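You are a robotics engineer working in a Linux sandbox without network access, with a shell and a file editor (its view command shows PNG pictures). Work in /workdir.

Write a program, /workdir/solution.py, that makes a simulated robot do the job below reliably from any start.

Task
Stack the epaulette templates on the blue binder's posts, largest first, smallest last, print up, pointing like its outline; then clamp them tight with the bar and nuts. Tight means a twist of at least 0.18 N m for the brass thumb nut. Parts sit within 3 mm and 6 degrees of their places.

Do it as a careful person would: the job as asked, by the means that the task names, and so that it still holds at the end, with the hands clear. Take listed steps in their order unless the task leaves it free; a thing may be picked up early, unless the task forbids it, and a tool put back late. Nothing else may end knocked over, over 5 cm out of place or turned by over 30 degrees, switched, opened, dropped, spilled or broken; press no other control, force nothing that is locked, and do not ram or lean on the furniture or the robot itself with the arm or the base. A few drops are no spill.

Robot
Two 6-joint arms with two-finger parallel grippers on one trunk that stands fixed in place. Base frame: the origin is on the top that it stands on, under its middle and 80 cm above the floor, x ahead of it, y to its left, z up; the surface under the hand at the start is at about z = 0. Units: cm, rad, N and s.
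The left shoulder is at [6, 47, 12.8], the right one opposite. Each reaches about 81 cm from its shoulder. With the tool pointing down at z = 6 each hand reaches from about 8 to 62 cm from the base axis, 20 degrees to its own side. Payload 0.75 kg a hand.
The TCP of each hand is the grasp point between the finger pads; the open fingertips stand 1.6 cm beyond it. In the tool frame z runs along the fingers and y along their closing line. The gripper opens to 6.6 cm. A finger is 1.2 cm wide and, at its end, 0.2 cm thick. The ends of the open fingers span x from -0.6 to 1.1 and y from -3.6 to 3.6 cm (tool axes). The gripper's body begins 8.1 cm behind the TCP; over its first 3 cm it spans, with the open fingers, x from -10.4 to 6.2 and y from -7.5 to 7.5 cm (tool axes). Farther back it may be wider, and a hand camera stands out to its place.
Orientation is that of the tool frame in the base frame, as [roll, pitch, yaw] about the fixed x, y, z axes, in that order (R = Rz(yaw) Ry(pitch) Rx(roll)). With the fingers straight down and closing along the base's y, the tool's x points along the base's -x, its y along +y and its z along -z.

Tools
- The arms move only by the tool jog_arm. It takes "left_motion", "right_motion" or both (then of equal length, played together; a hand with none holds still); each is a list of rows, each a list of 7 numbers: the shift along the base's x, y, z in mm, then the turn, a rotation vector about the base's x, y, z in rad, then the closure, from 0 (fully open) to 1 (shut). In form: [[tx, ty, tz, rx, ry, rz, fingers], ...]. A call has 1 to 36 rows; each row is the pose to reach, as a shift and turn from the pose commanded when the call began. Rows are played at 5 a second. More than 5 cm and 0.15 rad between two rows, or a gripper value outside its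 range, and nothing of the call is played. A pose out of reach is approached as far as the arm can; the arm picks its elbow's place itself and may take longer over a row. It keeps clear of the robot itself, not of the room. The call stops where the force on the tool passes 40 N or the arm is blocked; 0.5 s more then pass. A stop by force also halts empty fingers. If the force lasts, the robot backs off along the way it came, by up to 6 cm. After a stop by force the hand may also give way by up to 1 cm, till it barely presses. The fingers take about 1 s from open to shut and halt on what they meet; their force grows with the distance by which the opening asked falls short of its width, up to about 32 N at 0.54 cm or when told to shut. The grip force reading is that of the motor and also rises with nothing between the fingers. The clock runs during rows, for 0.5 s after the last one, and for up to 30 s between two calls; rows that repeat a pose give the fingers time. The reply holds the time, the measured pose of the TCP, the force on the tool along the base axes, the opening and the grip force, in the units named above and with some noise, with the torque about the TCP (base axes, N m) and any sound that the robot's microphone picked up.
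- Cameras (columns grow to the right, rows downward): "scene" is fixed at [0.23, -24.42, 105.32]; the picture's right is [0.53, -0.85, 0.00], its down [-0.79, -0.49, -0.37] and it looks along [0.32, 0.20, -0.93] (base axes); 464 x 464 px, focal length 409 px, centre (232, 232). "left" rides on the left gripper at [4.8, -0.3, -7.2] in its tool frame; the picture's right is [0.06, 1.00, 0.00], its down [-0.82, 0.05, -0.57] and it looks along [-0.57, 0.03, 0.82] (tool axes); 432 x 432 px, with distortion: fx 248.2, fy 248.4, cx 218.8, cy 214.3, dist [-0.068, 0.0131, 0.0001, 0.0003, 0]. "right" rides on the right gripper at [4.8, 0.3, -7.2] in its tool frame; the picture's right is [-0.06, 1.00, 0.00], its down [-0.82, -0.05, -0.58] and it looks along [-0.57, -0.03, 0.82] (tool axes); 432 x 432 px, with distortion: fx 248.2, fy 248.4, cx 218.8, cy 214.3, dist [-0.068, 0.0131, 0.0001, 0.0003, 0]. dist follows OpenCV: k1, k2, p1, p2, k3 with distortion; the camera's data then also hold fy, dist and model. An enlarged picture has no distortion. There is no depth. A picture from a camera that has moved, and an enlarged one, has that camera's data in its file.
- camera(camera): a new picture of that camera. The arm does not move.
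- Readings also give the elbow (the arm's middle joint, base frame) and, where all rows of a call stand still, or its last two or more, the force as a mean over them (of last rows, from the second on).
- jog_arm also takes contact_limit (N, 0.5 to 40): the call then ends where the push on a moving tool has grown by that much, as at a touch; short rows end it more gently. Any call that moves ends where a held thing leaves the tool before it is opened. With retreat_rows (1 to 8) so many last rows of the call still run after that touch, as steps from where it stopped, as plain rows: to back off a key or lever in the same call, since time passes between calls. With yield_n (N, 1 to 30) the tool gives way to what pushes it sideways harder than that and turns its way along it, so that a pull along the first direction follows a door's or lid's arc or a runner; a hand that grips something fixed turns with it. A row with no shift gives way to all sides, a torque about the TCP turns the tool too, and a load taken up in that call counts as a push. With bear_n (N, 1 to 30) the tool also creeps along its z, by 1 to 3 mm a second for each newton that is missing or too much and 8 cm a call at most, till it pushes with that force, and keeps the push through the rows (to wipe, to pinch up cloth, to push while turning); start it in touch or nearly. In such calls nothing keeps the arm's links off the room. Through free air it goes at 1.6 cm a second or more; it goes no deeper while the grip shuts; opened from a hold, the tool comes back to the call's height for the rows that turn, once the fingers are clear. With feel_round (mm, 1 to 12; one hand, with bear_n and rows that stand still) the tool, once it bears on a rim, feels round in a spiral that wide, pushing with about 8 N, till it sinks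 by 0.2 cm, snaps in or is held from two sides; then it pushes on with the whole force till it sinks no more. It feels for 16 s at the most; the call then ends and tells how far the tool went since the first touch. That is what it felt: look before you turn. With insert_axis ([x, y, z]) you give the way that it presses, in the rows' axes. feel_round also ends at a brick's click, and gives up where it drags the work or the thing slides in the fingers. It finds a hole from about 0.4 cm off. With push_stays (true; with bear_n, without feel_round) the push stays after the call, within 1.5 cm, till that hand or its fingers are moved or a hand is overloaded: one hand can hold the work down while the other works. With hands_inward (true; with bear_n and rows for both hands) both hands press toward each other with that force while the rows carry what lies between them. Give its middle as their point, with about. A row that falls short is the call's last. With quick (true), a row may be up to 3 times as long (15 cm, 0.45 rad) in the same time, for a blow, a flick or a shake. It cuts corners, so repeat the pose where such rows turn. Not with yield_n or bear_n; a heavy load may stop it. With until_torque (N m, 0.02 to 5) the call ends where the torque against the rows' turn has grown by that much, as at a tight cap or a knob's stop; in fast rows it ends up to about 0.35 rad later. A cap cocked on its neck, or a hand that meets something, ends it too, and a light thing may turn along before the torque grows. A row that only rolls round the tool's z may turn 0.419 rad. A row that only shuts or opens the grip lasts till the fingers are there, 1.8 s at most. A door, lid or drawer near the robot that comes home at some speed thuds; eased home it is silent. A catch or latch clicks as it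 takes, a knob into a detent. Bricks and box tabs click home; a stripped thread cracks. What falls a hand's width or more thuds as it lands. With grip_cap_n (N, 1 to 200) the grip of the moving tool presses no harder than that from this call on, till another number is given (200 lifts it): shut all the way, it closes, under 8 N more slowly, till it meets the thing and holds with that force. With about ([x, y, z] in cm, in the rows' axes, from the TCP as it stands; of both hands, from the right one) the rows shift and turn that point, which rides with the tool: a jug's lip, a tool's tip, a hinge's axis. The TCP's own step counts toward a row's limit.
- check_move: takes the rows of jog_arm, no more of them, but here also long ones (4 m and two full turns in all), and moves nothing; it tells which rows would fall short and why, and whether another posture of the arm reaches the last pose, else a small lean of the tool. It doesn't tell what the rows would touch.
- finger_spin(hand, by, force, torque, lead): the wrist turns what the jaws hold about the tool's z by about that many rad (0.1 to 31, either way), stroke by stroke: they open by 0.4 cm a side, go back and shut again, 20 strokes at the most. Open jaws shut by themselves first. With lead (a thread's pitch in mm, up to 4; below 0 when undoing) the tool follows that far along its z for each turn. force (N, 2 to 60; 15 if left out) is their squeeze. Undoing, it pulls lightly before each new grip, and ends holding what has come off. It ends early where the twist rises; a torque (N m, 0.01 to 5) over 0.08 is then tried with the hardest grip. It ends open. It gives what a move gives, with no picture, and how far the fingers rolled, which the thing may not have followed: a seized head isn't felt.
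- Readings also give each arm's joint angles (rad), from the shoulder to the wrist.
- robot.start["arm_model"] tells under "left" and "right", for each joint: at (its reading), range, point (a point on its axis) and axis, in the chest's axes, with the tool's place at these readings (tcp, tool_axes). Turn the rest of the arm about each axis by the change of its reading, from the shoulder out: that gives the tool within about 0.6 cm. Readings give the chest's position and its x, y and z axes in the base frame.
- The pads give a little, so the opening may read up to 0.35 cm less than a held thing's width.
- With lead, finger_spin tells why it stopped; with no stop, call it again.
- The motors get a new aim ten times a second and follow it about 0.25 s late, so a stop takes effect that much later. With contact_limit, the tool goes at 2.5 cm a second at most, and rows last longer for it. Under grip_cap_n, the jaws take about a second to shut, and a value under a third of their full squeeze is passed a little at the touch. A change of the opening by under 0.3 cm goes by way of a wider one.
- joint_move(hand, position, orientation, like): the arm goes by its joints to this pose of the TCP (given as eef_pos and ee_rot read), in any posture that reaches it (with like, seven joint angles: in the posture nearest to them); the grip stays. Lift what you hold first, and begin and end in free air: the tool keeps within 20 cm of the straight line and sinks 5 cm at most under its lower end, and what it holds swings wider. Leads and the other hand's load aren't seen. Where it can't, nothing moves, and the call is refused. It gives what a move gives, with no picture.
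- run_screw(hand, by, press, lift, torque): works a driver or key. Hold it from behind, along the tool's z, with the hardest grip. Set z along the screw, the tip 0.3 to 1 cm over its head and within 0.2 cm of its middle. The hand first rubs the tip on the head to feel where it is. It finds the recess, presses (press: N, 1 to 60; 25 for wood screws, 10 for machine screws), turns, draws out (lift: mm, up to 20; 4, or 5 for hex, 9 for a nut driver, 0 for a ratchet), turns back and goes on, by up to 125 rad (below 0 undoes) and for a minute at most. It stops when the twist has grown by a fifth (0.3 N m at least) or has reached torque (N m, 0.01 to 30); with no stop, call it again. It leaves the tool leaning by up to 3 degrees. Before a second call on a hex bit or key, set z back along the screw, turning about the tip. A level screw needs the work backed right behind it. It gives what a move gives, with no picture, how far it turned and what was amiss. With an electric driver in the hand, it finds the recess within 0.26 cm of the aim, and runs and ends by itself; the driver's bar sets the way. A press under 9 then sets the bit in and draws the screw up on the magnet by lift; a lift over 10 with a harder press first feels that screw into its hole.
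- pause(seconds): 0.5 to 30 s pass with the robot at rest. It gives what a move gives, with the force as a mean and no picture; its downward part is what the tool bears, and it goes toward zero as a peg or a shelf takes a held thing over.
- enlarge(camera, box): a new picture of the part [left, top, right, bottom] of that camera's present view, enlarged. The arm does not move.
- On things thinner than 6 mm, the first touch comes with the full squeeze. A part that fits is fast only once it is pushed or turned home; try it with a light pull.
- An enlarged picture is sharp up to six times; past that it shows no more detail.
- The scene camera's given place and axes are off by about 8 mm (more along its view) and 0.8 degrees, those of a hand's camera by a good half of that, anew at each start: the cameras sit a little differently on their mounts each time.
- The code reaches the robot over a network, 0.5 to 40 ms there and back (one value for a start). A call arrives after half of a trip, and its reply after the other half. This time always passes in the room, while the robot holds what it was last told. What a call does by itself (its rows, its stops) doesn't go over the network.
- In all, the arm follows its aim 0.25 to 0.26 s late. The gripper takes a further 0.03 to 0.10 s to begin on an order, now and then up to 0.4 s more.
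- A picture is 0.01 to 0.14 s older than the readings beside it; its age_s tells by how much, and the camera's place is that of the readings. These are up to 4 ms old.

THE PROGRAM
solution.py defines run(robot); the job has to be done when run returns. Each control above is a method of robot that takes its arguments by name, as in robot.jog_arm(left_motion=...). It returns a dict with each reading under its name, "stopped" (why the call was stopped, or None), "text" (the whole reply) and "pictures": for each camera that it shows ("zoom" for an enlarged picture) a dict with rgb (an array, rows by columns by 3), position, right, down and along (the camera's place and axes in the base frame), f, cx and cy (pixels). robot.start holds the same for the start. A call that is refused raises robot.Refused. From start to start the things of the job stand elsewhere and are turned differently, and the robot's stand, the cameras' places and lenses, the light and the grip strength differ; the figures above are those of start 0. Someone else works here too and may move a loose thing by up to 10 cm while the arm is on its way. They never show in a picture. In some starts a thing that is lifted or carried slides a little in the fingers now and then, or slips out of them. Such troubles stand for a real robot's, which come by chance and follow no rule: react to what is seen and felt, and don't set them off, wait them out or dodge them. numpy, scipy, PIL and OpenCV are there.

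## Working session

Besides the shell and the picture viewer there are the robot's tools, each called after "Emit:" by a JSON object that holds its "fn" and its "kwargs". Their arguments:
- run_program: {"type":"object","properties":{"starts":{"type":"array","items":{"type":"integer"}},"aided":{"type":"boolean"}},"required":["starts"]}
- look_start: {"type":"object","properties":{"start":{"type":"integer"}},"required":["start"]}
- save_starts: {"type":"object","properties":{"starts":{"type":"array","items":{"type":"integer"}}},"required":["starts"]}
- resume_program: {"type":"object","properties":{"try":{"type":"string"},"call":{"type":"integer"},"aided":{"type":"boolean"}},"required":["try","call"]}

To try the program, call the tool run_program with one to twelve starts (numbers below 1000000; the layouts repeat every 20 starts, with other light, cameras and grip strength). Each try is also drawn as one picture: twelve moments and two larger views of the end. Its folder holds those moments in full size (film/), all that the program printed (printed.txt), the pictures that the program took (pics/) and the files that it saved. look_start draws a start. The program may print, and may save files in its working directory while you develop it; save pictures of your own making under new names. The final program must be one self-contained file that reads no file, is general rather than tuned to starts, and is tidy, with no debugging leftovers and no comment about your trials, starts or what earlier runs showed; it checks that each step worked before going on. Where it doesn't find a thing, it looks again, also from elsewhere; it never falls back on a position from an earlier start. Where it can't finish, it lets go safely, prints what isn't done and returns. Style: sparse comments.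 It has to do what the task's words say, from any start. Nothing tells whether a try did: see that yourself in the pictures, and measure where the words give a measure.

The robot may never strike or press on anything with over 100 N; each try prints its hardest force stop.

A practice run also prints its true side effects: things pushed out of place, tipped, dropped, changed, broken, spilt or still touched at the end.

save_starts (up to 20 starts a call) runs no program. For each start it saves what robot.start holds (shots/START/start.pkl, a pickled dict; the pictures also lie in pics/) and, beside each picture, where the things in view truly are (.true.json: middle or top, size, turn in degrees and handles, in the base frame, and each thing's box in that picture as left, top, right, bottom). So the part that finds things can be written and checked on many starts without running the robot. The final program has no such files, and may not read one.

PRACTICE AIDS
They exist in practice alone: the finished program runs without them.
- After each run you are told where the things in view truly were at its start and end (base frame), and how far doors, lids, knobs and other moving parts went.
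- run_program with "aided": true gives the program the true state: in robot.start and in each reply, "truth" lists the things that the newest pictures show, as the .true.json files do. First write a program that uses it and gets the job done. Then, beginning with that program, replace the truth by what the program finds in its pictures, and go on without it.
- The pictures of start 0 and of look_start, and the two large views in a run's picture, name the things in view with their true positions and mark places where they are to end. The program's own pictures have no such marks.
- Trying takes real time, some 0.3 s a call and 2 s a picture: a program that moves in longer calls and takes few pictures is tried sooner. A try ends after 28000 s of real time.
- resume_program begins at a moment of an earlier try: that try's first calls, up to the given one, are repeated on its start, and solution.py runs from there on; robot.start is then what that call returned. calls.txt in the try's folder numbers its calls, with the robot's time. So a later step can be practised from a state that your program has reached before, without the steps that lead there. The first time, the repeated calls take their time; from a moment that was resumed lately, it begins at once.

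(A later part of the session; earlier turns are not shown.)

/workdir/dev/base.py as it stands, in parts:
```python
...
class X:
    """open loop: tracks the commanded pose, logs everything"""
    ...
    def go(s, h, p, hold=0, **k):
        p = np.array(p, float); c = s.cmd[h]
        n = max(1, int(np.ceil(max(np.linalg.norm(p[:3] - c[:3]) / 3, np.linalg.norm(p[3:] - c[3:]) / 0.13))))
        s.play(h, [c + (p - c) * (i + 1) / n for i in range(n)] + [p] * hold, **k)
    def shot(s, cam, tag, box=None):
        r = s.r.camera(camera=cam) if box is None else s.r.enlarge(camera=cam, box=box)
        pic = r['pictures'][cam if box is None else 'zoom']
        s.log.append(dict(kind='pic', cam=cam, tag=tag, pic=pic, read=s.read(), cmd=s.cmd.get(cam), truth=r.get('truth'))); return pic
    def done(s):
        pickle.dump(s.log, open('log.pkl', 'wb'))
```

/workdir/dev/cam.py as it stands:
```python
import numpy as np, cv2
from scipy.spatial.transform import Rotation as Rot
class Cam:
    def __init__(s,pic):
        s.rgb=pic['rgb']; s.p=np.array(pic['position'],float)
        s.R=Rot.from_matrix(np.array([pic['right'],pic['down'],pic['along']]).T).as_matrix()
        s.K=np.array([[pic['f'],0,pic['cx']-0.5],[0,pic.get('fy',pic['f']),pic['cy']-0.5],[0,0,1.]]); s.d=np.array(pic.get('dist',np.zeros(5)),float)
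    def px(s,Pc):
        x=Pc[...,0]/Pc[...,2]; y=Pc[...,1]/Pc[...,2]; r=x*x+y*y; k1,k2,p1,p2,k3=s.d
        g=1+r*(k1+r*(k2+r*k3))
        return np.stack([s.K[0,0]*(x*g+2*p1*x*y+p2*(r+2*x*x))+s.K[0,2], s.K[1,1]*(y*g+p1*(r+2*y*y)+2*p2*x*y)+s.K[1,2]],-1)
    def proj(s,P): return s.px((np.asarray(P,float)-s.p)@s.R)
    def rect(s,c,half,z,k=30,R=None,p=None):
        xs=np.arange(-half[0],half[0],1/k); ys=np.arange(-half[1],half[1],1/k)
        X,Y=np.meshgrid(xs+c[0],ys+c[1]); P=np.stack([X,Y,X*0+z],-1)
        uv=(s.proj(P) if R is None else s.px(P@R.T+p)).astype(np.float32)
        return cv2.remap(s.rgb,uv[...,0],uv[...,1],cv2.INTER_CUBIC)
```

View /tmp/m.png

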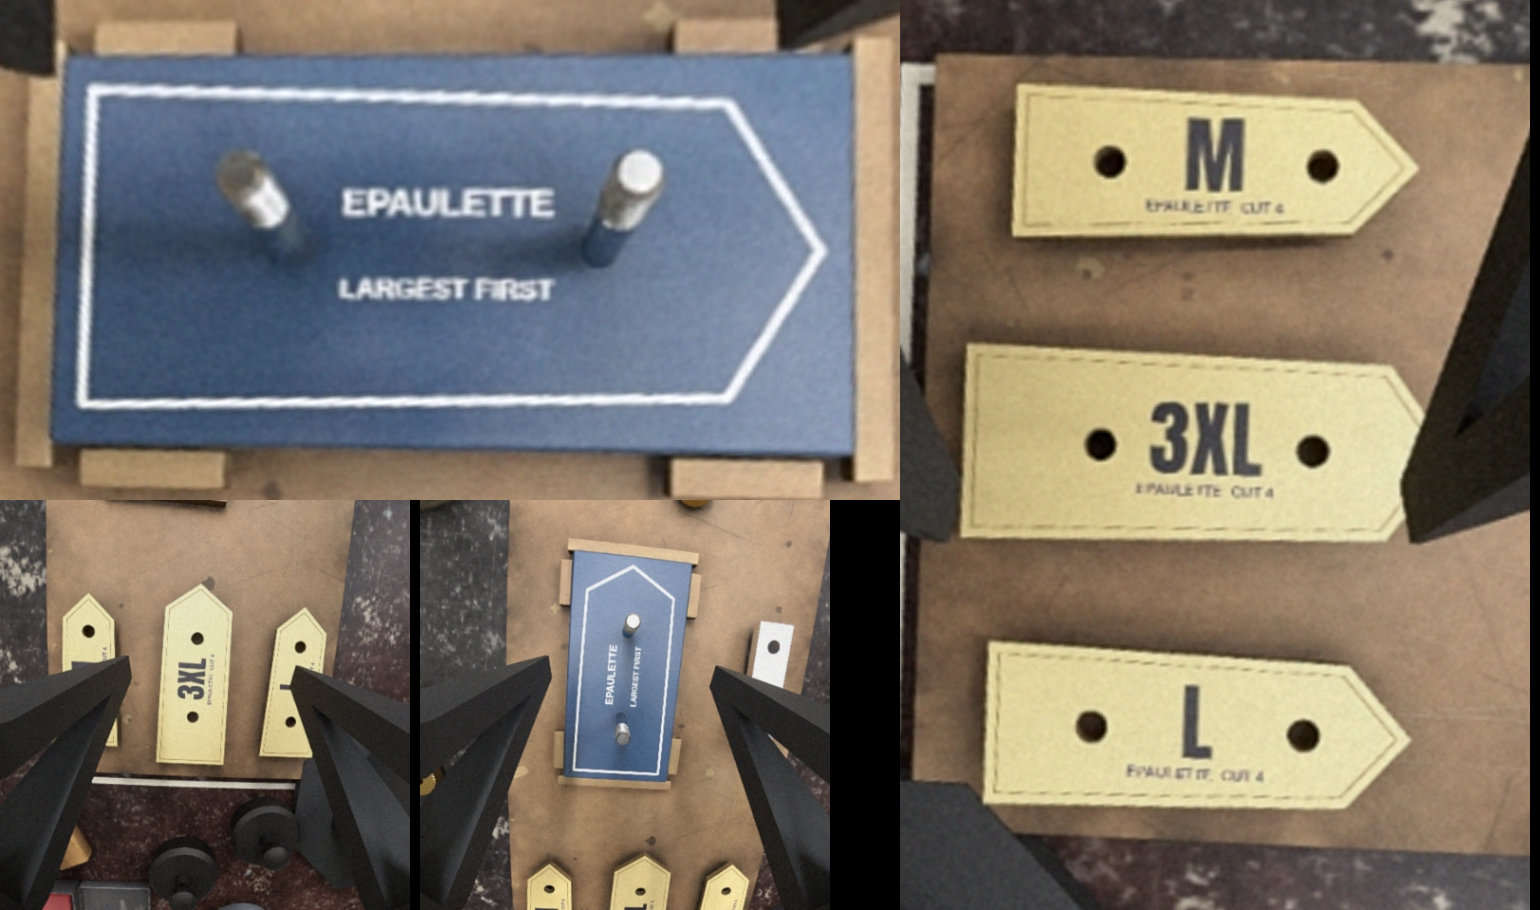

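```bash
cd /workdir; cat > dev/fit0.py <<'E'
from cam import *
from scipy.optimize import least_squares
from scipy.ndimage import map_coordinates, gaussian_filter1d
def poly(V,step=0.25,gap=0.25,counts=None):
    P=[];N=[];C=[]
    V=np.array(V,float)
    for i in range(len(V)):
        a,b=V[i],V[(i+1)%len(V)]; L=np.linalg.norm(b-a); d=(b-a)/L
        n=int((L-2*gap)/step)+1 if counts is None else counts[i]; C.append(n)
        for s in np.linspace(gap,L-gap,n): P.append([*(a+d*s),0]); N.append([d[1],-d[0],0])
    return np.array(P),np.array(N),C
def penta(u0,u1,u2,w0,w1): return [[u0,-w0],[u1,-w1],[u2,0],[u1,w1],[u0,w0]]
def circ(c,r,n=20,z=0):
    a=np.arange(n)*2*np.pi/n; N=np.c_[np.cos(a),np.sin(a),0*a]
    return N*r+[c[0],c[1],z],N
def measure(c,img,P,N,R,t,rng,ridge=False,wid=0.22):
    T=np.cross([0,0,1],N)
    uv=c.px(P@R.T+t); tt=c.px((P+T*.01)@R.T+t)-uv; nn=c.px((P+N*.01)@R.T+t)-uv
    tt/=np.linalg.norm(tt,axis=1)[:,None]; n=np.c_[tt[:,1],-tt[:,0]]; sc=(n*nn).sum(1); n*=np.sign(sc)[:,None]; sc=np.abs(sc)*100
    s=np.arange(-rng-6,rng+6.01,0.25)
    prof=0
    for k in (-1,0,1):
        Q=uv[:,None]+s[None,:,None]*n[:,None]+k*tt[:,None]
        prof=prof+map_coordinates(img,[Q[...,1],Q[...,0]],order=1,mode='nearest')/3
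    if ridge: g=-gaussian_filter1d(prof,max(4,np.median(sc)*wid*.5*4),axis=1,order=2)*max(4,np.median(sc)*wid*.5*4)**2
    else: g=-gaussian_filter1d(prof,3,axis=1,order=1)*8
    g=g[:,24:-24]; s=s[24:-24]
    i=g[:,1:-1].argmax(1)+1; a=np.arange(len(g))
    y0,y1,y2=g[a,i-1],g[a,i],g[a,i+1]
    off=s[i]+0.25*np.clip(0.5*(y0-y2)/(y0-2*y1+y2-1e-9),-1,1)
    H,W=img.shape
    ok=(y1>=y0)&(y1>=y2)&(uv.min(1)>3)&(uv[:,0]<W-4)&(uv[:,1]<H-4)
    return uv+off[:,None]*n,n,y1*ok
def solve(c,P,q,n,ok,R,t,fs):
    def f(x): return ((c.px(P[ok]@(Rot.from_rotvec(x[:3]).as_matrix()@R).T+t+x[3:])-q[ok])*n[ok]).sum(1)
    r=least_squares(f,np.zeros(6),loss='cauchy',f_scale=fs)
    return Rot.from_rotvec(r.x[:3]).as_matrix()@R,t+r.x[3:],r.fun
def fit(c,img,P,N,R,t,ridge,th,rs=(22,14,8,4,2.5)):
    for rng in rs:
        q,n,g=measure(c,img,P,N,R,t,rng,ridge); ok=g>th
        R,t,res=solve(c,P,q,n,ok,R,t,rng/8)
    return R,t,q,n,ok,res
E
cat > /tmp/a.py <<'E'
import sys; sys.path.insert(0,'/workdir/dev')
from base import *; from fit0 import *
L=[e for e in pickle.load(open('runs/004_start0/log.pkl','rb')) if e['kind']=='pic']
sh=np.array([-7.25,5.6,7.45,3.15,2.95])
P,N,C=poly(penta(*sh))
Rb=Rot.from_euler('z',-90,degrees=True).as_matrix(); pb=np.array([29.5,14,2.1])
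obs=[]
for i,e in enumerate(L):
    if e['tag'] not in('b','btop','bar','grip'): continue
    c=Cam(e['pic']); img=c.rgb[...,0].astype(float)
    best=None
    for dx in (-.8,0,.8):
      for dy in (-.8,0,.8):
        o=fit(c,img,P,N,c.R.T@Rb,c.R.T@(pb+[dx,dy,0]-c.p),True,12,(12,6,3,2))
        sc=(np.abs(o[5])<.5).sum()
        if best is None or sc>best[0]: best=(sc,o)
    obs.append((i,e,c,best[1]))
    print(i,best[0],len(P),end='; ')
pickle.dump(obs,open('/tmp/obs.pkl','wb'))
E
time python3 /tmp/a.py
cat > /tmp/b.py <<'E'
import sys; sys.path.insert(0,'/workdir/dev')
from base import *; from fit0 import *
obs=pickle.load(open('/tmp/obs.pkl','rb'))
sh=np.array([-7.25,5.6,7.45,3.15,2.95])
P,N,C=poly(penta(*sh))
obs=[o for o in obs if (np.abs(o[3][5])<.5).sum()>60]
def f(x):
    s=[-7.35,x[0],7.35,x[1],x[2]]
    P=poly(penta(*s),counts=C)[0]; out=[]
    for k,(i,e,c,(R,t,q,n,ok,res)) in enumerate(obs):
        y=x[3+6*k:9+6*k]
        out.append(((c.px(P[ok]@(Rot.from_rotvec(y[:3]).as_matrix()@R).T+t+y[3:])-q[ok])*n[ok]).sum(1))
    return np.concatenate(out)
r=least_squares(f,np.r_[5.5,3.15,2.95,np.zeros(6*len(obs))],loss='cauchy',f_scale=.3,max_nfev=30)
print(r.x[:3],np.median(np.abs(r.fun)))
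Rb=Rot.from_euler('z',-90,degrees=True).as_matrix(); pb=np.array([29.5,14,2.1])
out=[]
for k,(i,e,c,(R,t,q,n,ok,res)) in enumerate(obs):
    y=r.x[3+6*k:9+6*k]; R=Rot.from_rotvec(y[:3]).as_matrix()@R; t=t+y[3:]
    h=e['cam']; rd=e['read']
    print(i,h[0],e['cmd'],'binder seen at',c.R@t+c.p-pb,Rot.from_matrix(c.R@R@Rb.T).as_rotvec(degrees=True))
    out.append((e,R,t))
pickle.dump(out,open('/tmp/poses.pkl','wb'))
E
python3 /tmp/b.py
```

```text
0 135 148; 1 124 148; 5 125 148; 11 127 148; 12 117 148; 13 124 148; 14 134 148; 15 118 148; 16 110 148; 17 105 148; 18 144 148; 19 124 148; 20 111 148; 21 123 148; 22 128 148; 23 123 148; 24 124 148; 25 123 148; 26 110 148; 27 124 148; 28 119 148; 29 123 148; 30 124 148; 31 105 148; 32 122 148; 33 129 148; 34 133 148; 35 136 148; 36 138 148; 39 135 148; 40 128 148; 41 131 148; 42 121 148; 43 127 148; 44 124 148; 45 124 148; 46 125 148; 47 125 148; 48 101 148; 49 95 148; [5.532 3.232 2.952] 0.04924052018570681
0 l [32. 14. 16.  0.  0.  0.] binder seen at [ 0.16  -0.153  0.065] [-0.148 -0.526 -2.347]
1 l [30.  14.  12.   0.   0.   0.5] binder seen at [-0.03  -0.207  0.107] [-1.069  0.232 -1.833]
5 l [19.  14.   9.   0.   0.   0.5] binder seen at [-0.473 -0.011  1.034] [-0.698  3.401 -1.009]
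11 l [29.5   14.    14.     1.571 -0.44   0.   ] binder seen at [ 0.175 -0.252  0.295] [ 0.585 -1.457 -2.074]
12 l [29.5   14.    13.     1.571 -0.44   0.   ] binder seen at [0.112 0.005 0.22 ] [ 0.525 -1.458 -1.961]
13 l [29.5   14.    10.     1.571 -0.44   0.   ] binder seen at [-0.002  0.042 -0.05 ] [ 0.486 -1.34  -1.909]
14 l [32.5   14.    10.     1.571 -0.44   0.   ] binder seen at [0.181 0.161 0.189] [ 0.459 -1.417 -2.011]
15 l [29.5   14.    10.     1.571 -0.44   0.   ] binder seen at [-0.234  0.063  0.297] [ 0.39  -1.377 -2.096]
16 l [26.5   14.    10.     1.571 -0.44   0.   ] binder seen at [-0.261 -0.058  0.353] [ 0.352 -1.636 -1.998]
17 l [29.5   14.    10.     1.571 -0.44   0.   ] binder seen at [0.215 0.031 0.305] [ 0.444 -1.534 -1.958]
18 l [29.5   17.    10.     1.571 -0.44   0.   ] binder seen at [-0.062  0.306  0.271] [ 0.399 -1.421 -1.861]
19 l [29.5   14.    10.     1.571 -0.44   0.   ] binder seen at [-0.099 -0.346  0.323] [ 0.46  -1.635 -2.164]
20 l [29.5   11.    10.     1.571 -0.44   0.   ] binder seen at [ 0.061 -0.205  0.31 ] [ 0.114 -1.552 -2.168]
21 l [29.5   14.    10.     1.571 -0.44   0.   ] binder seen at [-0.007  0.26   0.281] [ 0.294 -1.575 -1.955]
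22 l [29.5   14.    10.     1.871 -0.44   0.   ] binder seen at [-0.028 -0.013  0.345] [ 0.366 -1.14  -1.621]
23 l [29.5   14.    10.     1.571 -0.44   0.   ] binder seen at [-0.007  0.015  0.327] [ 0.329 -1.587 -2.402]
24 l [29.5   14.    10.     1.271 -0.44   0.   ] binder seen at [0.024 0.093 0.298] [ 0.308 -1.322 -2.081]
25 l [29.5   14.    10.     1.571 -0.44   0.   ] binder seen at [-0.014  0.06   0.32 ] [ 0.427 -1.512 -1.689]
26 l [29.5   14.    10.     1.571 -0.24   0.   ] binder seen at [0.013 0.069 0.341] [ 0.791 -1.218 -2.529]
27 l [29.5   14.    10.     1.571 -0.44   0.   ] binder seen at [-0.007 -0.078  0.317] [-0.568 -1.108 -1.673]
28 l [29.5   14.    10.     1.571 -0.44   0.2  ] binder seen at [-0.045 -0.034  0.328] [-0.001 -0.917 -2.005]
29 l [29.5   14.    10.     1.571 -0.44   0.   ] binder seen at [0.088 0.083 0.311] [ 0.41  -1.848 -1.911]
30 l [29.5   14.    10.     1.571 -0.44  -0.2  ] binder seen at [-0.011  0.121  0.322] [ 0.697 -1.563 -1.798]
31 l [29.5   14.    10.     1.571 -0.44   0.   ] binder seen at [-0.127 -0.043  0.33 ] [ 0.451 -0.902 -2.089]
32 l [29.5   14.    12.     1.571  0.     0.   ] binder seen at [-0.066 -0.165  0.336] [ 0.486 -0.595 -2.397]
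33 l [29.5 14.  12.   0.8  0.   0. ] binder seen at [-0.077 -0.071  0.268] [-0.067 -0.931 -3.097]
34 l [29.5 14.  12.   0.   0.   0. ] binder seen at [ 0.068 -0.077  0.293] [-0.398 -0.588 -2.709]
35 l [29.5 14.  12.  -0.8  0.   0. ] binder seen at [ 0.151 -0.151  0.327] [-0.463  0.028 -2.769]
36 l [29.5   14.    12.    -1.571  0.     0.   ] binder seen at [ 0.185 -0.272  0.302] [-0.718 -0.125 -2.838]
39 r [29.5   14.    12.    -1.571  0.52   0.   ] binder seen at [ 0.305  0.001 -0.192] [-0.303 -0.554 -1.84 ]
40 r [32.5   14.    10.    -1.571  0.52   0.   ] binder seen at [ 0.48  -0.181 -0.27 ] [-0.532 -0.587 -2.185]
41 r [29.5   14.    10.    -1.571  0.52   0.   ] binder seen at [-0.384 -0.031 -0.072] [-0.314 -0.8   -1.465]
42 r [26.5   14.    10.    -1.571  0.52   0.   ] binder seen at [-0.354 -0.164 -0.028] [-0.323 -0.504 -1.195]
43 r [29.5   14.    10.    -1.571  0.52   0.   ] binder seen at [ 0.995 -0.514 -0.18 ] [-0.446 -0.507 -2.218]
44 r [29.5   11.    10.    -1.571  0.52   0.   ] binder seen at [ 0.423 -0.525 -0.099] [-0.354 -0.624 -1.796]
45 r [29.5   14.    10.    -1.571  0.52   0.   ] binder seen at [ 0.229 -0.144 -0.087] [-0.335 -0.657 -1.751]
46 r [29.5   14.    10.    -1.571  0.52   0.   ] binder seen at [ 0.218 -0.23  -0.103] [-0.379 -0.691 -1.814]
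47 r [29.5   14.    10.    -1.571  0.52   0.   ] binder seen at [ 0.244 -0.228 -0.106] [-0.362 -0.684 -1.82 ]
48 r [29.5   14.    10.    -1.571  0.52   0.   ] binder seen at [ 0.245 -0.237 -0.124] [-0.408 -0.634 -1.818]
49 r [29.5   14.    10.    -1.571  0.52   0.   ] binder seen at [ 0.208 -0.233 -0.127] [-0.296 -0.752 -1.831]
real	0m14.280s
user	0m14.192s
sys	0m0.124s
```

```bash
cd /workdir; cat > /tmp/a.py <<'E'
import sys; sys.path.insert(0,'/workdir/dev')
from base import *; from fit0 import *
L=[e for e in pickle.load(open('runs/004_start0/log.pkl','rb')) if e['kind']=='pic']
Rb=Rot.from_euler('z',-90,degrees=True).as_matrix()
T=[(26.5,35.8),(18.5,-7.8),(34.5,-7.8),(18.5,35.8),(34.5,35.8),(26.5,-7.8)]
def model(k,x,C=None):
    Ln,W=13.8-.6*k,5.5-.3*k
    P,N,C=poly(penta(-Ln/2,Ln/2-x[0],Ln/2,W/2,W/2-x[1]),counts=C)
    for u in x[2:4]:
        a,b=circ([u,0],x[4]); P=np.r_[P,a]; N=np.r_[N,-b]
    return P,N,C
x0=np.array([1.8,.25,-3,3,.45])
for i,ks in ((8,(0,3,4)),(9,(0,)),(10,(0,3)),(37,(1,2,5)),(38,(5,))):
  for k in ks:
    c=Cam(L[i]['pic']); img=c.rgb[...,1].astype(float); P,N,C=model(k,x0)
    best=None
    for dx in (-.8,0,.8):
      for dy in (-.8,0,.8):
        o=fit(c,img,P,N,c.R.T@Rb,c.R.T@(np.r_[T[k],2.1]+[dx,dy,0]-c.p),False,12,(12,6,3,2))
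        sc=(np.abs(o[5])<.7).sum()
        if best is None or sc>best[0]: best=(sc,o)
    R,t,q,n,ok,res=best[1]
    def f(y):
        P=model(k,y[6:],C)[0]
        return ((c.px(P[ok]@(Rot.from_rotvec(y[:3]).as_matrix()@R).T+t+y[3:6])-q[ok])*n[ok]).sum(1)
    r=least_squares(f,np.r_[np.zeros(6),x0],loss='cauchy',f_scale=.3); y=r.x
    R=Rot.from_rotvec(y[:3]).as_matrix()@R; t=t+y[3:6]
    print(i,k,best[0],len(P),y[6:],'%.2f'%np.median(np.abs(r.fun)),c.R@t+c.p-np.r_[T[k],2.1],Rot.from_matrix(c.R@R@Rb.T).as_rotvec(degrees=True))
# bar
def bar(x,C=None):
    P,N,C=poly([[-4.7,-1.3],[4.7,-1.3],[4.7,1.3],[-4.7,1.3]],counts=C)
    for u in x[0:2]:
        a,b=circ([u,0],x[2]); P=np.r_[P,a]; N=np.r_[N,-b]
    return P,N,C
for i in (1,5):
    c=Cam(L[i]['pic']); img=c.rgb[...,2].astype(float); P,N,C=bar([-3,3,.45])
    R,t,q,n,ok,res=fit(c,img,P,N,c.R.T@Rb,c.R.T@(np.r_[19,14,2.7]-c.p),False,12,(12,6,3,2))
    def f(y):
        P=bar(y[6:],C)[0]
        return ((c.px(P[ok]@(Rot.from_rotvec(y[:3]).as_matrix()@R).T+t+y[3:6])-q[ok])*n[ok]).sum(1)
    r=least_squares(f,np.r_[np.zeros(6),-3,3,.45],loss='cauchy',f_scale=.3); y=r.x
    R=Rot.from_rotvec(y[:3]).as_matrix()@R; t=t+y[3:6]
    print(i,y[6:],'%.2f'%np.median(np.abs(r.fun)),c.R@t+c.p,Rot.from_matrix(c.R@R@Rb.T).as_rotvec(degrees=True))
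# post tops: overlay model
out=pickle.load(open('/tmp/poses.pkl','rb')); ims=[]
for j in (1,2,5,26):
    e,R,t=out[j]; c=Cam(e['pic'])
    for u in (-3,3):
        ctr=c.px(np.array([u,0,3.2])@R.T+t); K=7; h=30
        M=np.array([[K,0,-K*ctr[0]+h*K],[0,K,-K*ctr[1]+h*K]])
        im=cv2.warpAffine(c.rgb,M,(2*h*K,2*h*K),flags=cv2.INTER_CUBIC)
        for r,z,col in ((.3,4.8,(255,0,0)),(.4,4.6,(0,255,0)),(.4,0,(0,255,0))):
            for p in c.px(circ([u,0],r,16,z)[0]@R.T+t): cv2.circle(im,tuple(np.round((p-ctr+h)*K).astype(int)),1,col,-1)
        ims.append(im)
cv2.imwrite('/tmp/m.png',np.vstack([np.hstack(ims[:4]),np.hstack(ims[4:])])[...,::-1])
E
python3 /tmp/a.py
```

```text
8 0 161 177 [ 1.841  0.302 -3.     2.963  0.436] 0.07 [0.162 0.207 0.333] [-1.372 -0.254 -1.896]
8 3 153 153 [ 1.798  0.299 -2.983  2.997  0.441] 0.06 [0.194 0.498 0.27 ] [-1.586  0.429 -1.854]
8 4 148 148 [ 1.798  0.304 -2.982  3.003  0.434] 0.05 [ 0.136 -0.029  0.309] [-1.752 -0.84  -2.07 ]
9 0 177 177 [ 1.808  0.297 -2.994  2.999  0.454] 0.06 [-0.026  0.172  0.261] [ 0.438 -1.296 -2.951]
10 0 177 177 [ 1.817  0.292 -2.996  2.98   0.445] 0.08 [0.082 0.186 0.329] [ 0.54  -1.331 -1.786]
10 3 127 153 [ 1.82   0.289 -2.995  2.984  0.439] 0.05 [0.113 0.433 0.14 ] [ 0.572 -1.239 -1.887]
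37 1 149 167 [ 1.796  0.305 -2.977  2.989  0.431] 0.04 [ 0.497 -0.03   0.048] [-1.492  0.244 -1.845]
37 2 143 162 [ 1.789  0.318 -2.987  2.982  0.429] 0.04 [ 0.43  -0.603  0.201] [-1.151 -1.426 -2.054]
37 5 143 143 [ 1.807  0.291 -3.009  2.959  0.434] 0.05 [ 0.459 -0.353  0.168] [ 0.75  -0.554 -2.057]
38 5 143 143 [ 1.813  0.289 -3.     2.985  0.453] 0.05 [ 0.225 -0.382 -0.09 ] [-0.856 -0.699 -1.143]
1 [-3.005  3.02   0.471] 0.06 [18.925 14.178  2.655] [-2.122 -0.158 -1.643]
5 [-2.991  3.103  0.473] 0.08 [18.944 14.096  2.731] [-2.22  -0.846 -1.814]
```

View /tmp/m.png

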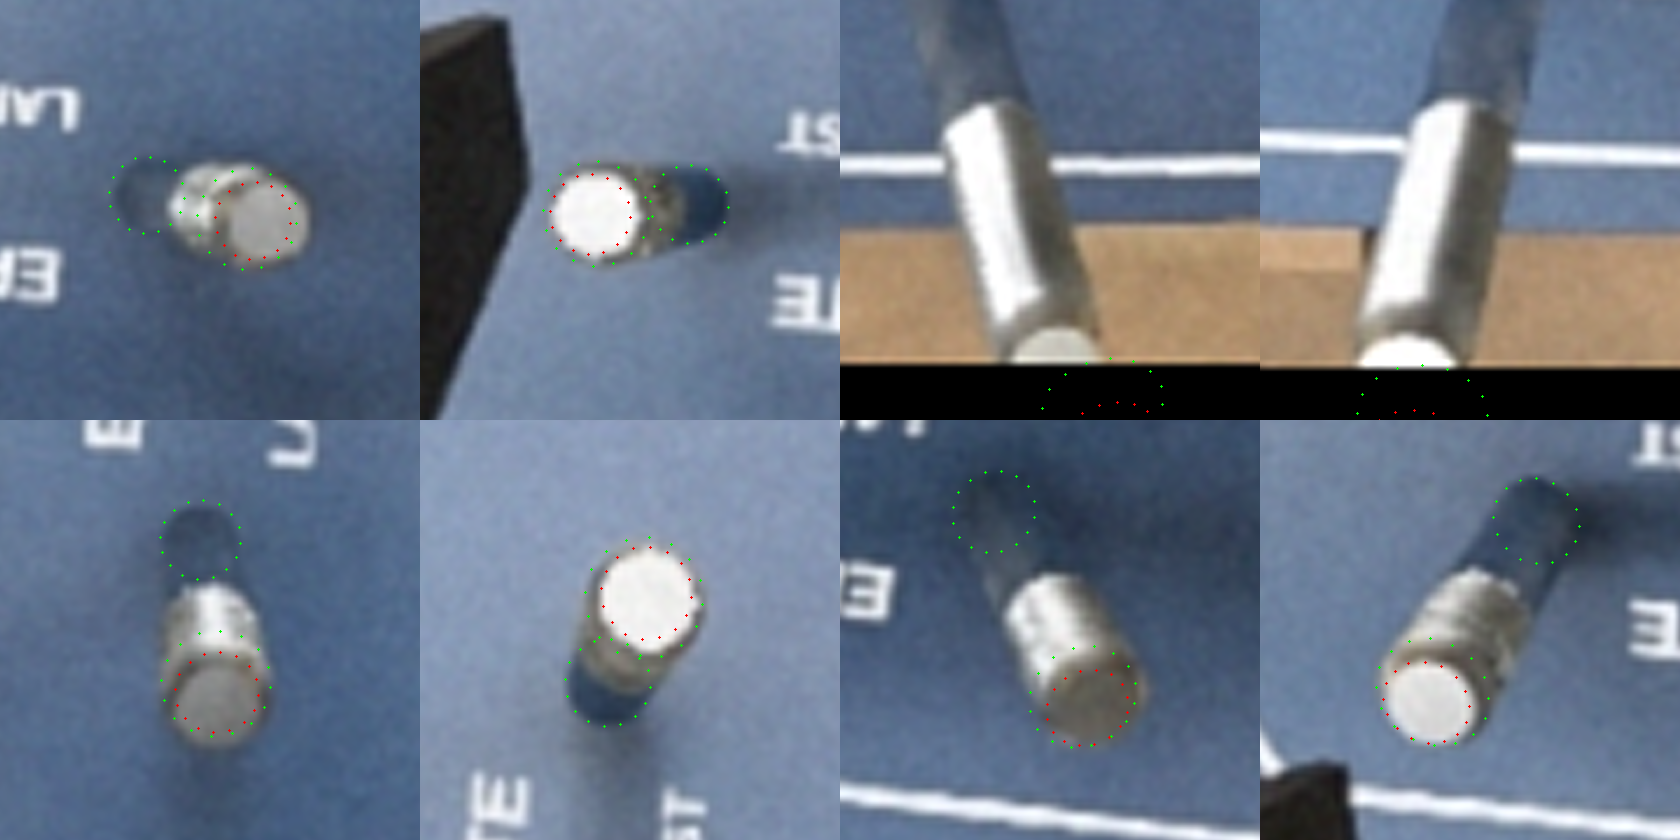

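```bash
cd /workdir; cat > /tmp/b.py <<'E'
import sys; sys.path.insert(0,'/workdir/dev')
from base import *; from fit0 import *
obs=pickle.load(open('/tmp/obs.pkl','rb'))
P,N,C=poly(penta(-7.25,5.6,7.45,3.15,2.95))
obs=[o for o in obs if (np.abs(o[3][5])<.5).sum()>60 and o[0] not in (5,47,48,49,46,23,25,27,29)]
po=pickle.load(open('/tmp/poses.pkl','rb'))
tips=[]
for k,(i,e,c,o) in enumerate(obs):
    R,t=[(R,t) for ee,R,t in po if ee['read']['t']==e['read']['t']][0]
    for j,u in enumerate((-3,3)):
        Pc,Nc=circ([u,0],.29,24,4.8); img=c.rgb[...,2].astype(float)
        q,n,g=measure(c,img,Pc,Nc,R,t,2.5)
        tips.append((k,j,q,n,g>10))
def f(x,det=False):
    s=[x[3],x[0],x[4],x[1],x[2]]
    P=poly(penta(*s),counts=C)[0]; out=[]; RT=[]
    for k,(i,e,c,(R,t,q,n,ok,res)) in enumerate(obs):
        y=x[8+6*k:14+6*k]; R=Rot.from_rotvec(y[:3]).as_matrix()@R; t=t+y[3:]; RT.append((c,R,t))
        out.append(((c.px(P[ok]@R.T+t)-q[ok])*n[ok]).sum(1))
    o2=[]
    for k,j,q,n,ok in tips:
        c,R,t=RT[k]; Pc=circ([6*j-3,x[7]],x[6],24,x[5])[0]
        o2.append(((c.px(Pc[ok]@R.T+t)-q[ok])*n[ok]).sum(1))
    if det: return [(tips[i][1],len(o),round(np.median(np.abs(o)),2) if len(o) else 0) for i,o in enumerate(o2)]
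    return np.concatenate(out+o2)
r=least_squares(f,np.r_[5.5,3.15,2.95,-7.35,7.35,4.8,.29,0,np.zeros(6*len(obs))],loss='cauchy',f_scale=.3,max_nfev=40)
print(r.x[:8],np.median(np.abs(r.fun))); print([(a,b,float(c)) for a,b,c in f(r.x,True)][:24])
E
python3 /tmp/b.py
cat dev/base.py > solution.py; cat >> solution.py <<'E'

def run(robot):
    x = X(robot)
    H = np.pi / 2
    try:
        for h, P in (('left', np.array([29.5, 14, 10, H, -0.44, 0])), ('right', np.array([29.5, 14, 11, -H, 0.52, 0]))):
            x.go(h, P + [0, 0, 12, 0, 0, 0]); x.go(h, P + [0, 0, 4, 0, 0, 0])
            for d in ([3, 0, 0, 0, 0, 0], [-3, 0, 0, 0, 0, 0], [0, 3 if h == 'left' else -3, 0, 0, 0, 0], [0, 0, 3, 0, 0, 0], [0, 0, 0, 0, .2, 0], [0, 0, 0, 0, -.2, 0]):
                x.go(h, P + d)
                x.go(h, P, hold=3); x.shot(h, 'b')
            x.last = robot.pause(seconds=1.0); x.shot(h, 'b')
            x.go(h, [30, 40 if h == 'left' else -30, 25, 0, 0, 0])
    finally:
        x.done()
E
```

```text
[ 5.471  3.221  2.91  -7.312  7.251  4.767  0.299 -0.   ] 0.060158488715605474
[(0, 10, 0.24), (1, 24, 0.19), (0, 20, 0.33), (1, 24, 0.1), (0, 24, 0.36), (1, 24, 0.13), (0, 23, 0.63), (1, 24, 0.11), (0, 20, 0.67), (1, 24, 0.11), (0, 20, 0.32), (1, 24, 0.12), (0, 0, 0.0), (1, 24, 0.11), (0, 24, 0.22), (1, 24, 0.29), (0, 21, 0.48), (1, 24, 0.15), (0, 23, 0.09), (1, 24, 0.14), (0, 22, 0.38), (1, 24, 0.28), (0, 0, 0.0), (1, 24, 0.2)]
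```

Emit:
{"fn": "run_program", "kwargs": {"starts": [3,8]}}

```text
start 3: the program ran to its end; ended at 46 s after 46 calls; force stops 0; side effects: none; picture: runs/005_start3/film.png
truly, at the start (base frame, cm): epaulette template middle [26.5, 35.8, 1.9], turned -90.0 degrees; epaulette template middle [18.5, -7.8, 1.9], turned -90.0 degrees; epaulette template middle [34.5, -7.8, 1.9], turned -90.0 degrees; epaulette template middle [18.5, 35.8, 1.9], turned -90.0 degrees; epaulette template middle [34.5, 35.8, 1.9], turned -90.0 degrees; epaulette template middle [26.5, -7.8, 1.9], turned -90.0 degrees; clamp bar middle [19.0, 14.0, 2.1], turned -90.0 degrees; brass thumb nut middle [38.2, 20.6, 1.6], turned -124.0 degrees; brass thumb nut middle [15.9, 23.8, 1.6], turned 61.0 degrees; cuff tab pattern middle [48.5, -37.9, 0.1], turned 90.0 degrees; waist tab pattern middle [49.5, -37.2, 0.3], turned 90.0 degrees; pocket facing pattern middle [49.2, -37.1, 0.2], turned 90.0 degrees; foil wrapped pen middle [55.9, -46.2, 0.5], turned 172.0 degrees; amber ballpoint pen middle [55.6, -47.2, 0.4], turned 173.0 degrees; rubber stamp middle [38.0, 51.0, 3.9], turned 115.0 degrees; blank pattern card middle [26.2, -36.5, 0.1], turned 90.0 degrees
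truly, at the end (base frame, cm): epaulette template middle [26.5, 35.8, 1.9], turned -90.0 degrees; epaulette template middle [18.5, -7.8, 1.9], turned -90.0 degrees; epaulette template middle [34.5, -7.8, 1.9], turned -90.0 degrees; epaulette template middle [18.5, 35.8, 1.9], turned -90.0 degrees; epaulette template middle [34.5, 35.8, 1.9], turned -90.0 degrees; epaulette template middle [26.5, -7.8, 1.9], turned -90.0 degrees; clamp bar middle [19.0, 14.0, 2.1], turned -90.0 degrees; brass thumb nut middle [38.2, 20.6, 1.6], turned -124.0 degrees; brass thumb nut middle [15.9, 23.8, 1.6], turned 61.0 degrees; blank pattern card middle [26.2, -36.5, 0.1], turned 90.0 degrees; iron pattern weight middle [26.5, 54.5, 2.4], turned 90.0 degrees; iron pattern weight middle [19.0, 50.0, 2.4], turned 90.0 degrees; pocket facing pattern middle [49.2, -37.1, 0.2], turned 90.0 degrees; cuff tab pattern middle [48.5, -37.9, 0.1], turned 90.0 degrees; waist tab pattern middle [49.5, -37.2, 0.3], turned 90.0 degrees; pocket flap pattern middle [51.0, -32.9, 0.4], turned 90.0 degrees

start 8: the program ran to its end; ended at 47 s after 46 calls; force stops 0; side effects: none; picture: runs/005_start8/film.png
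truly, at the start (base frame, cm): epaulette template middle [26.5, 35.8, 1.9], turned -90.0 degrees; epaulette template middle [18.5, -7.8, 1.9], turned -90.0 degrees; epaulette template middle [34.5, -7.8, 1.9], turned -90.0 degrees; epaulette template middle [18.5, 35.8, 1.9], turned -90.0 degrees; epaulette template middle [34.5, 35.8, 1.9], turned -90.0 degrees; epaulette template middle [26.5, -7.8, 1.9], turned -90.0 degrees; clamp bar middle [19.0, 14.0, 2.1], turned -90.0 degrees; brass thumb nut middle [42.8, 36.9, 0.7], turned -4.0 degrees; brass thumb nut middle [23.7, 2.1, 1.6], turned 81.0 degrees; cuff tab pattern middle [48.5, -37.9, 0.1], turned 90.0 degrees; waist tab pattern middle [49.5, -37.2, 0.3], turned 90.0 degrees; pocket facing pattern middle [49.2, -37.1, 0.2], turned 90.0 degrees; foil wrapped pen middle [55.9, -46.2, 0.5], turned 172.0 degrees; amber ballpoint pen middle [55.6, -47.2, 0.4], turned 173.0 degrees; blank pattern card middle [26.2, -36.5, 0.1], turned 90.0 degrees; pocket flap pattern middle [51.0, -32.9, 0.4], turned 90.0 degrees
truly, at the end (base frame, cm): epaulette template middle [26.5, 35.8, 1.9], turned -90.0 degrees; epaulette template middle [18.5, -7.8, 1.9], turned -90.0 degrees; epaulette template middle [34.5, -7.8, 1.9], turned -90.0 degrees; epaulette template middle [18.5, 35.8, 1.9], turned -90.0 degrees; epaulette template middle [34.5, 35.8, 1.9], turned -90.0 degrees; epaulette template middle [26.5, -7.8, 1.9], turned -90.0 degrees; clamp bar middle [19.0, 14.0, 2.1], turned -90.0 degrees; brass thumb nut middle [42.8, 36.9, 0.7], turned -4.0 degrees; brass thumb nut middle [23.7, 2.1, 1.6], turned 81.0 degrees; blank pattern card middle [26.2, -36.5, 0.1], turned 90.0 degrees; rubber stamp middle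 [38.0, 51.0, 3.9], turned 115.0 degrees; iron pattern weight middle [19.0, 50.0, 2.4], turned 90.0 degrees; iron pattern weight middle [26.5, 54.5, 2.4], turned 90.0 degrees; pocket facing pattern middle [49.2, -37.1, 0.2], turned 90.0 degrees; cuff tab pattern middle [48.5, -37.9, 0.1], turned 90.0 degrees; waist tab pattern middle [49.5, -37.2, 0.3], turned 90.0 degrees
```

```bash
cd /workdir; ls -l --time-style=full-iso runs/00[56]*/*.* | cut -c30-
```

```text
792 1970-01-01 00:00:00.000000000 +0000 runs/005_start3/calls.txt
282 1970-01-01 00:00:00.000000000 +0000 runs/005_start3/film.png
104 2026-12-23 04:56:58.161334364 +0000 runs/005_start3/log.pkl
  0 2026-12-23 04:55:58.452438222 +0000 runs/005_start3/printed.txt
693 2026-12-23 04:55:57.943080498 +0000 runs/005_start3/solution.py
792 1970-01-01 00:00:00.000000000 +0000 runs/005_start8/calls.txt
029 1970-01-01 00:00:00.000000000 +0000 runs/005_start8/film.png
104 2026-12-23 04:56:58.505334379 +0000 runs/005_start8/log.pkl
  0 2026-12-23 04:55:59.962019582 +0000 runs/005_start8/printed.txt
693 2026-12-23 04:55:59.432662213 +0000 runs/005_start8/solution.py
```

```bash
cd /workdir; cat > /tmp/a.py <<'E'
import sys; sys.path.insert(0,'/workdir/dev')
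from base import *; from fit0 import *
P,N,C=poly(penta(-7.31,5.47,7.25,3.22,2.91))
Rb=Rot.from_euler('z',-90,degrees=True).as_matrix(); pb=np.array([29.5,14,2.1])
for run in sys.argv[1:]:
  L=[e for e in pickle.load(open(run+'/log.pkl','rb')) if e['kind']=='pic']
  for i,e in enumerate(L):
    c=Cam(e['pic']); img=c.rgb[...,0].astype(float)
    best=None
    for dx in (-.8,0,.8):
      for dy in (-.8,0,.8):
        o=fit(c,img,P,N,c.R.T@Rb,c.R.T@(pb+[dx,dy,0]-c.p),True,12,(12,6,3,2))
        sc=(np.abs(o[5])<.5).sum()
        if best is None or sc>best[0]: best=(sc,o)
    R,t=best[1][:2]; h=e['cam']
    # true tcp offset at the post tops
    top=np.array([0,0,4.8])
    print(i,h[0],best[0],'top seen',c.R@(R@top+t)+c.p-pb-top,Rot.from_matrix(c.R@R@Rb.T).as_rotvec(degrees=True),e['read'][h+'_eef_pos'],c.p,e['pic']['age_s'])
E
python3 /tmp/a.py runs/005_start3 runs/005_start8
```

```text
0 l 148 top seen [-0.084  0.477 -0.694] [-1.965  4.03   3.179] [29.66, 14.31, 9.8] [30.08 12.93 18.31] 0.027
1 l 148 top seen [-0.121  0.481 -0.75 ] [-1.913  3.947  3.15 ] [29.26, 14.52, 10.16] [29.64 13.16 18.66] 0.041
2 l 148 top seen [-0.102  0.464 -0.724] [-1.932  3.867  3.143] [29.41, 14.66, 10.03] [29.79 13.29 18.53] 0.022
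3 l 148 top seen [-0.081  0.502 -0.732] [-2.086  3.883  3.182] [29.63, 14.42, 10.1] [29.97 13.15 18.63] 0.037
4 l 148 top seen [-0.064  0.515 -0.736] [-1.882  4.136  3.201] [29.18, 14.09, 9.61] [29.64 12.67 18.13] 0.02
5 l 148 top seen [-0.053  0.485 -0.758] [-1.931  4.005  3.186] [29.26, 14.61, 9.8] [29.68 13.26 18.28] 0.036
6 l 148 top seen [-0.089  0.474 -0.76 ] [-1.837  3.725  3.195] [29.27, 14.59, 9.82] [29.68 13.24 18.3 ] 0.038
7 r 117 top seen [-0.287  0.473  0.439] [ 0.929 -3.082  2.134] [29.82, 10.19, 8.93] [29.88 11.29 17.44] 0.026
8 r 121 top seen [-0.23   0.482  0.428] [ 0.957 -3.141  2.11 ] [30.19, 10.01, 9.89] [30.24 11.06 18.42] 0.041
9 r 119 top seen [-0.261  0.489  0.441] [ 0.881 -3.222  2.131] [30.15, 9.8, 9.9] [30.15 10.83 18.42] 0.045
10 r 148 top seen [-0.158  0.483  0.422] [ 0.944 -2.791  2.078] [30.38, 10.17, 10.48] [30.38 11.1  19.02] 0.026
11 r 121 top seen [-0.213  0.485  0.437] [ 0.912 -2.945  2.114] [30.03, 9.95, 10.01] [30.04 10.98 18.53] 0.042
12 r 115 top seen [-0.284  0.473  0.412] [ 0.902 -2.99   2.132] [29.98, 10.25, 8.77] [30.07 11.44 17.27] 0.025
13 r 115 top seen [-0.289  0.469  0.414] [ 0.897 -3.023  2.13 ] [29.98, 10.23, 8.79] [30.07 11.42 17.29] 0.028
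0 l 148 top seen [ 0.447 -0.41   0.893] [-1.018  1.072  1.694] [29.63, 14.33, 9.53] [30.12 12.94 18.06] 0.086
1 l 148 top seen [ 0.452 -0.436  0.865] [-0.956  1.07   1.685] [29.24, 14.56, 9.64] [29.72 13.17 18.15] 0.079
2 l 148 top seen [ 0.426 -0.414  0.894] [-1.028  1.102  1.732] [29.44, 14.62, 9.48] [29.88 13.22 17.99] 0.072
3 l 148 top seen [ 0.447 -0.421  0.881] [-0.981  1.074  1.703] [29.68, 14.36, 9.77] [30.11 13.05 18.3 ] 0.087
4 l 148 top seen [ 0.445 -0.407  0.859] [-1.015  1.12   1.717] [29.29, 14.01, 9.38] [29.81 12.58 17.86] 0.082
5 l 148 top seen [ 0.43  -0.411  0.872] [-0.977  1.138  1.705] [29.39, 14.56, 9.6] [29.81 13.21 18.11] 0.076
6 l 148 top seen [ 0.429 -0.401  0.875] [-1.025  1.098  1.706] [29.4, 14.53, 9.62] [29.82 13.19 18.13] 0.07
7 r 148 top seen [ 0.143 -0.523 -0.399] [-2.526 -2.811  6.304] [30.18, 10.03, 8.9] [30.25 11.13 17.4 ] 0.081
8 r 148 top seen [ 0.143 -0.539 -0.412] [-2.549 -2.971  6.28 ] [30.09, 9.7, 10.05] [30.07 10.7  18.56] 0.073
9 r 148 top seen [ 0.167 -0.581 -0.414] [-2.576 -2.909  6.247] [30.28, 9.78, 10.13] [30.26 10.76 18.64] 0.099
10 r 148 top seen [ 0.191 -0.598 -0.425] [-2.593 -2.983  6.224] [30.4, 9.89, 10.37] [30.36 10.86 18.9 ] 0.082
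11 r 148 top seen [ 0.17  -0.573 -0.424] [-2.572 -2.914  6.262] [30.36, 9.83, 10.1] [30.35 10.84 18.61] 0.099
12 r 148 top seen [ 0.124 -0.488 -0.362] [-2.524 -2.833  6.304] [29.89, 10.15, 8.89] [29.92 11.31 17.39] 0.093
13 r 148 top seen [ 0.125 -0.494 -0.365] [-2.521 -2.832  6.304] [29.9, 10.14, 8.91] [29.93 11.29 17.41] 0.087
```

```bash
cd /workdir
cat dev/base.py > solution.py; cat >> solution.py <<'E'

def run(robot):
    x = X(robot)
    H = np.pi / 2
    bar = [t for t in robot.start['truth'] if t['name'] == 'clamp bar'][0]['centre']
    B = np.array([bar[0] + 7.5, bar[1], 0, 0, 0, 0])
    x.log[0]['board'] = B
    try:
        x.go('right', [30, -40, 22, 0, 0, 0])
        for h, s in (('left', 1), ('right', -1)):
            far = h == 'right' and B[1] > 5
            def at(dx, dy, z, yaw, lx, ly, tag='c'):
                x.go(h, B + [dx, dy * s, z, yaw * s, lx * s, ly], hold=3); x.shot(h, tag)
            at(0, 21.8, 18, 0, 0, 0.3)
            at(0, 21.8, 12, H, -.44, 0)
            at(-8, 21.8, 7, H, -.44, 0)
            at(8, 21.8, 7, H, -.44, 0)
            at(0, 21.8, 8, H, 0, 0)
            at(0, 21.8, 8, 0, 0, 0)
            at(0, 21.8, 8, -H, 0, 0)
            at(0, 12, 14, 0, -.44, 0)
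            at(3, 3, 14, H, -.52, 0)
            at(3, 0, 10, H, -.52, 0)
            for g in (0.25, .5, .75):
                x.grip[h] = g; x.go(h, x.cmd[h], hold=2); x.shot(h, 'g')
            x.grip[h] = 0
            if not far:
                at(3, 3, 11, H, 0, 0)
                at(3, 3, 11, 0, 0, 0)
                at(3, 3, 11, -H, 0, 0)
                at(3, 3, 12, 0, 0, 0.4)
                at(-4, 0, 12, 0, 0, 0)
            x.go(h, [30, 40 * s, 22, 0, 0, 0])
    finally:
        x.done()
E
```

```text
(no output)
```

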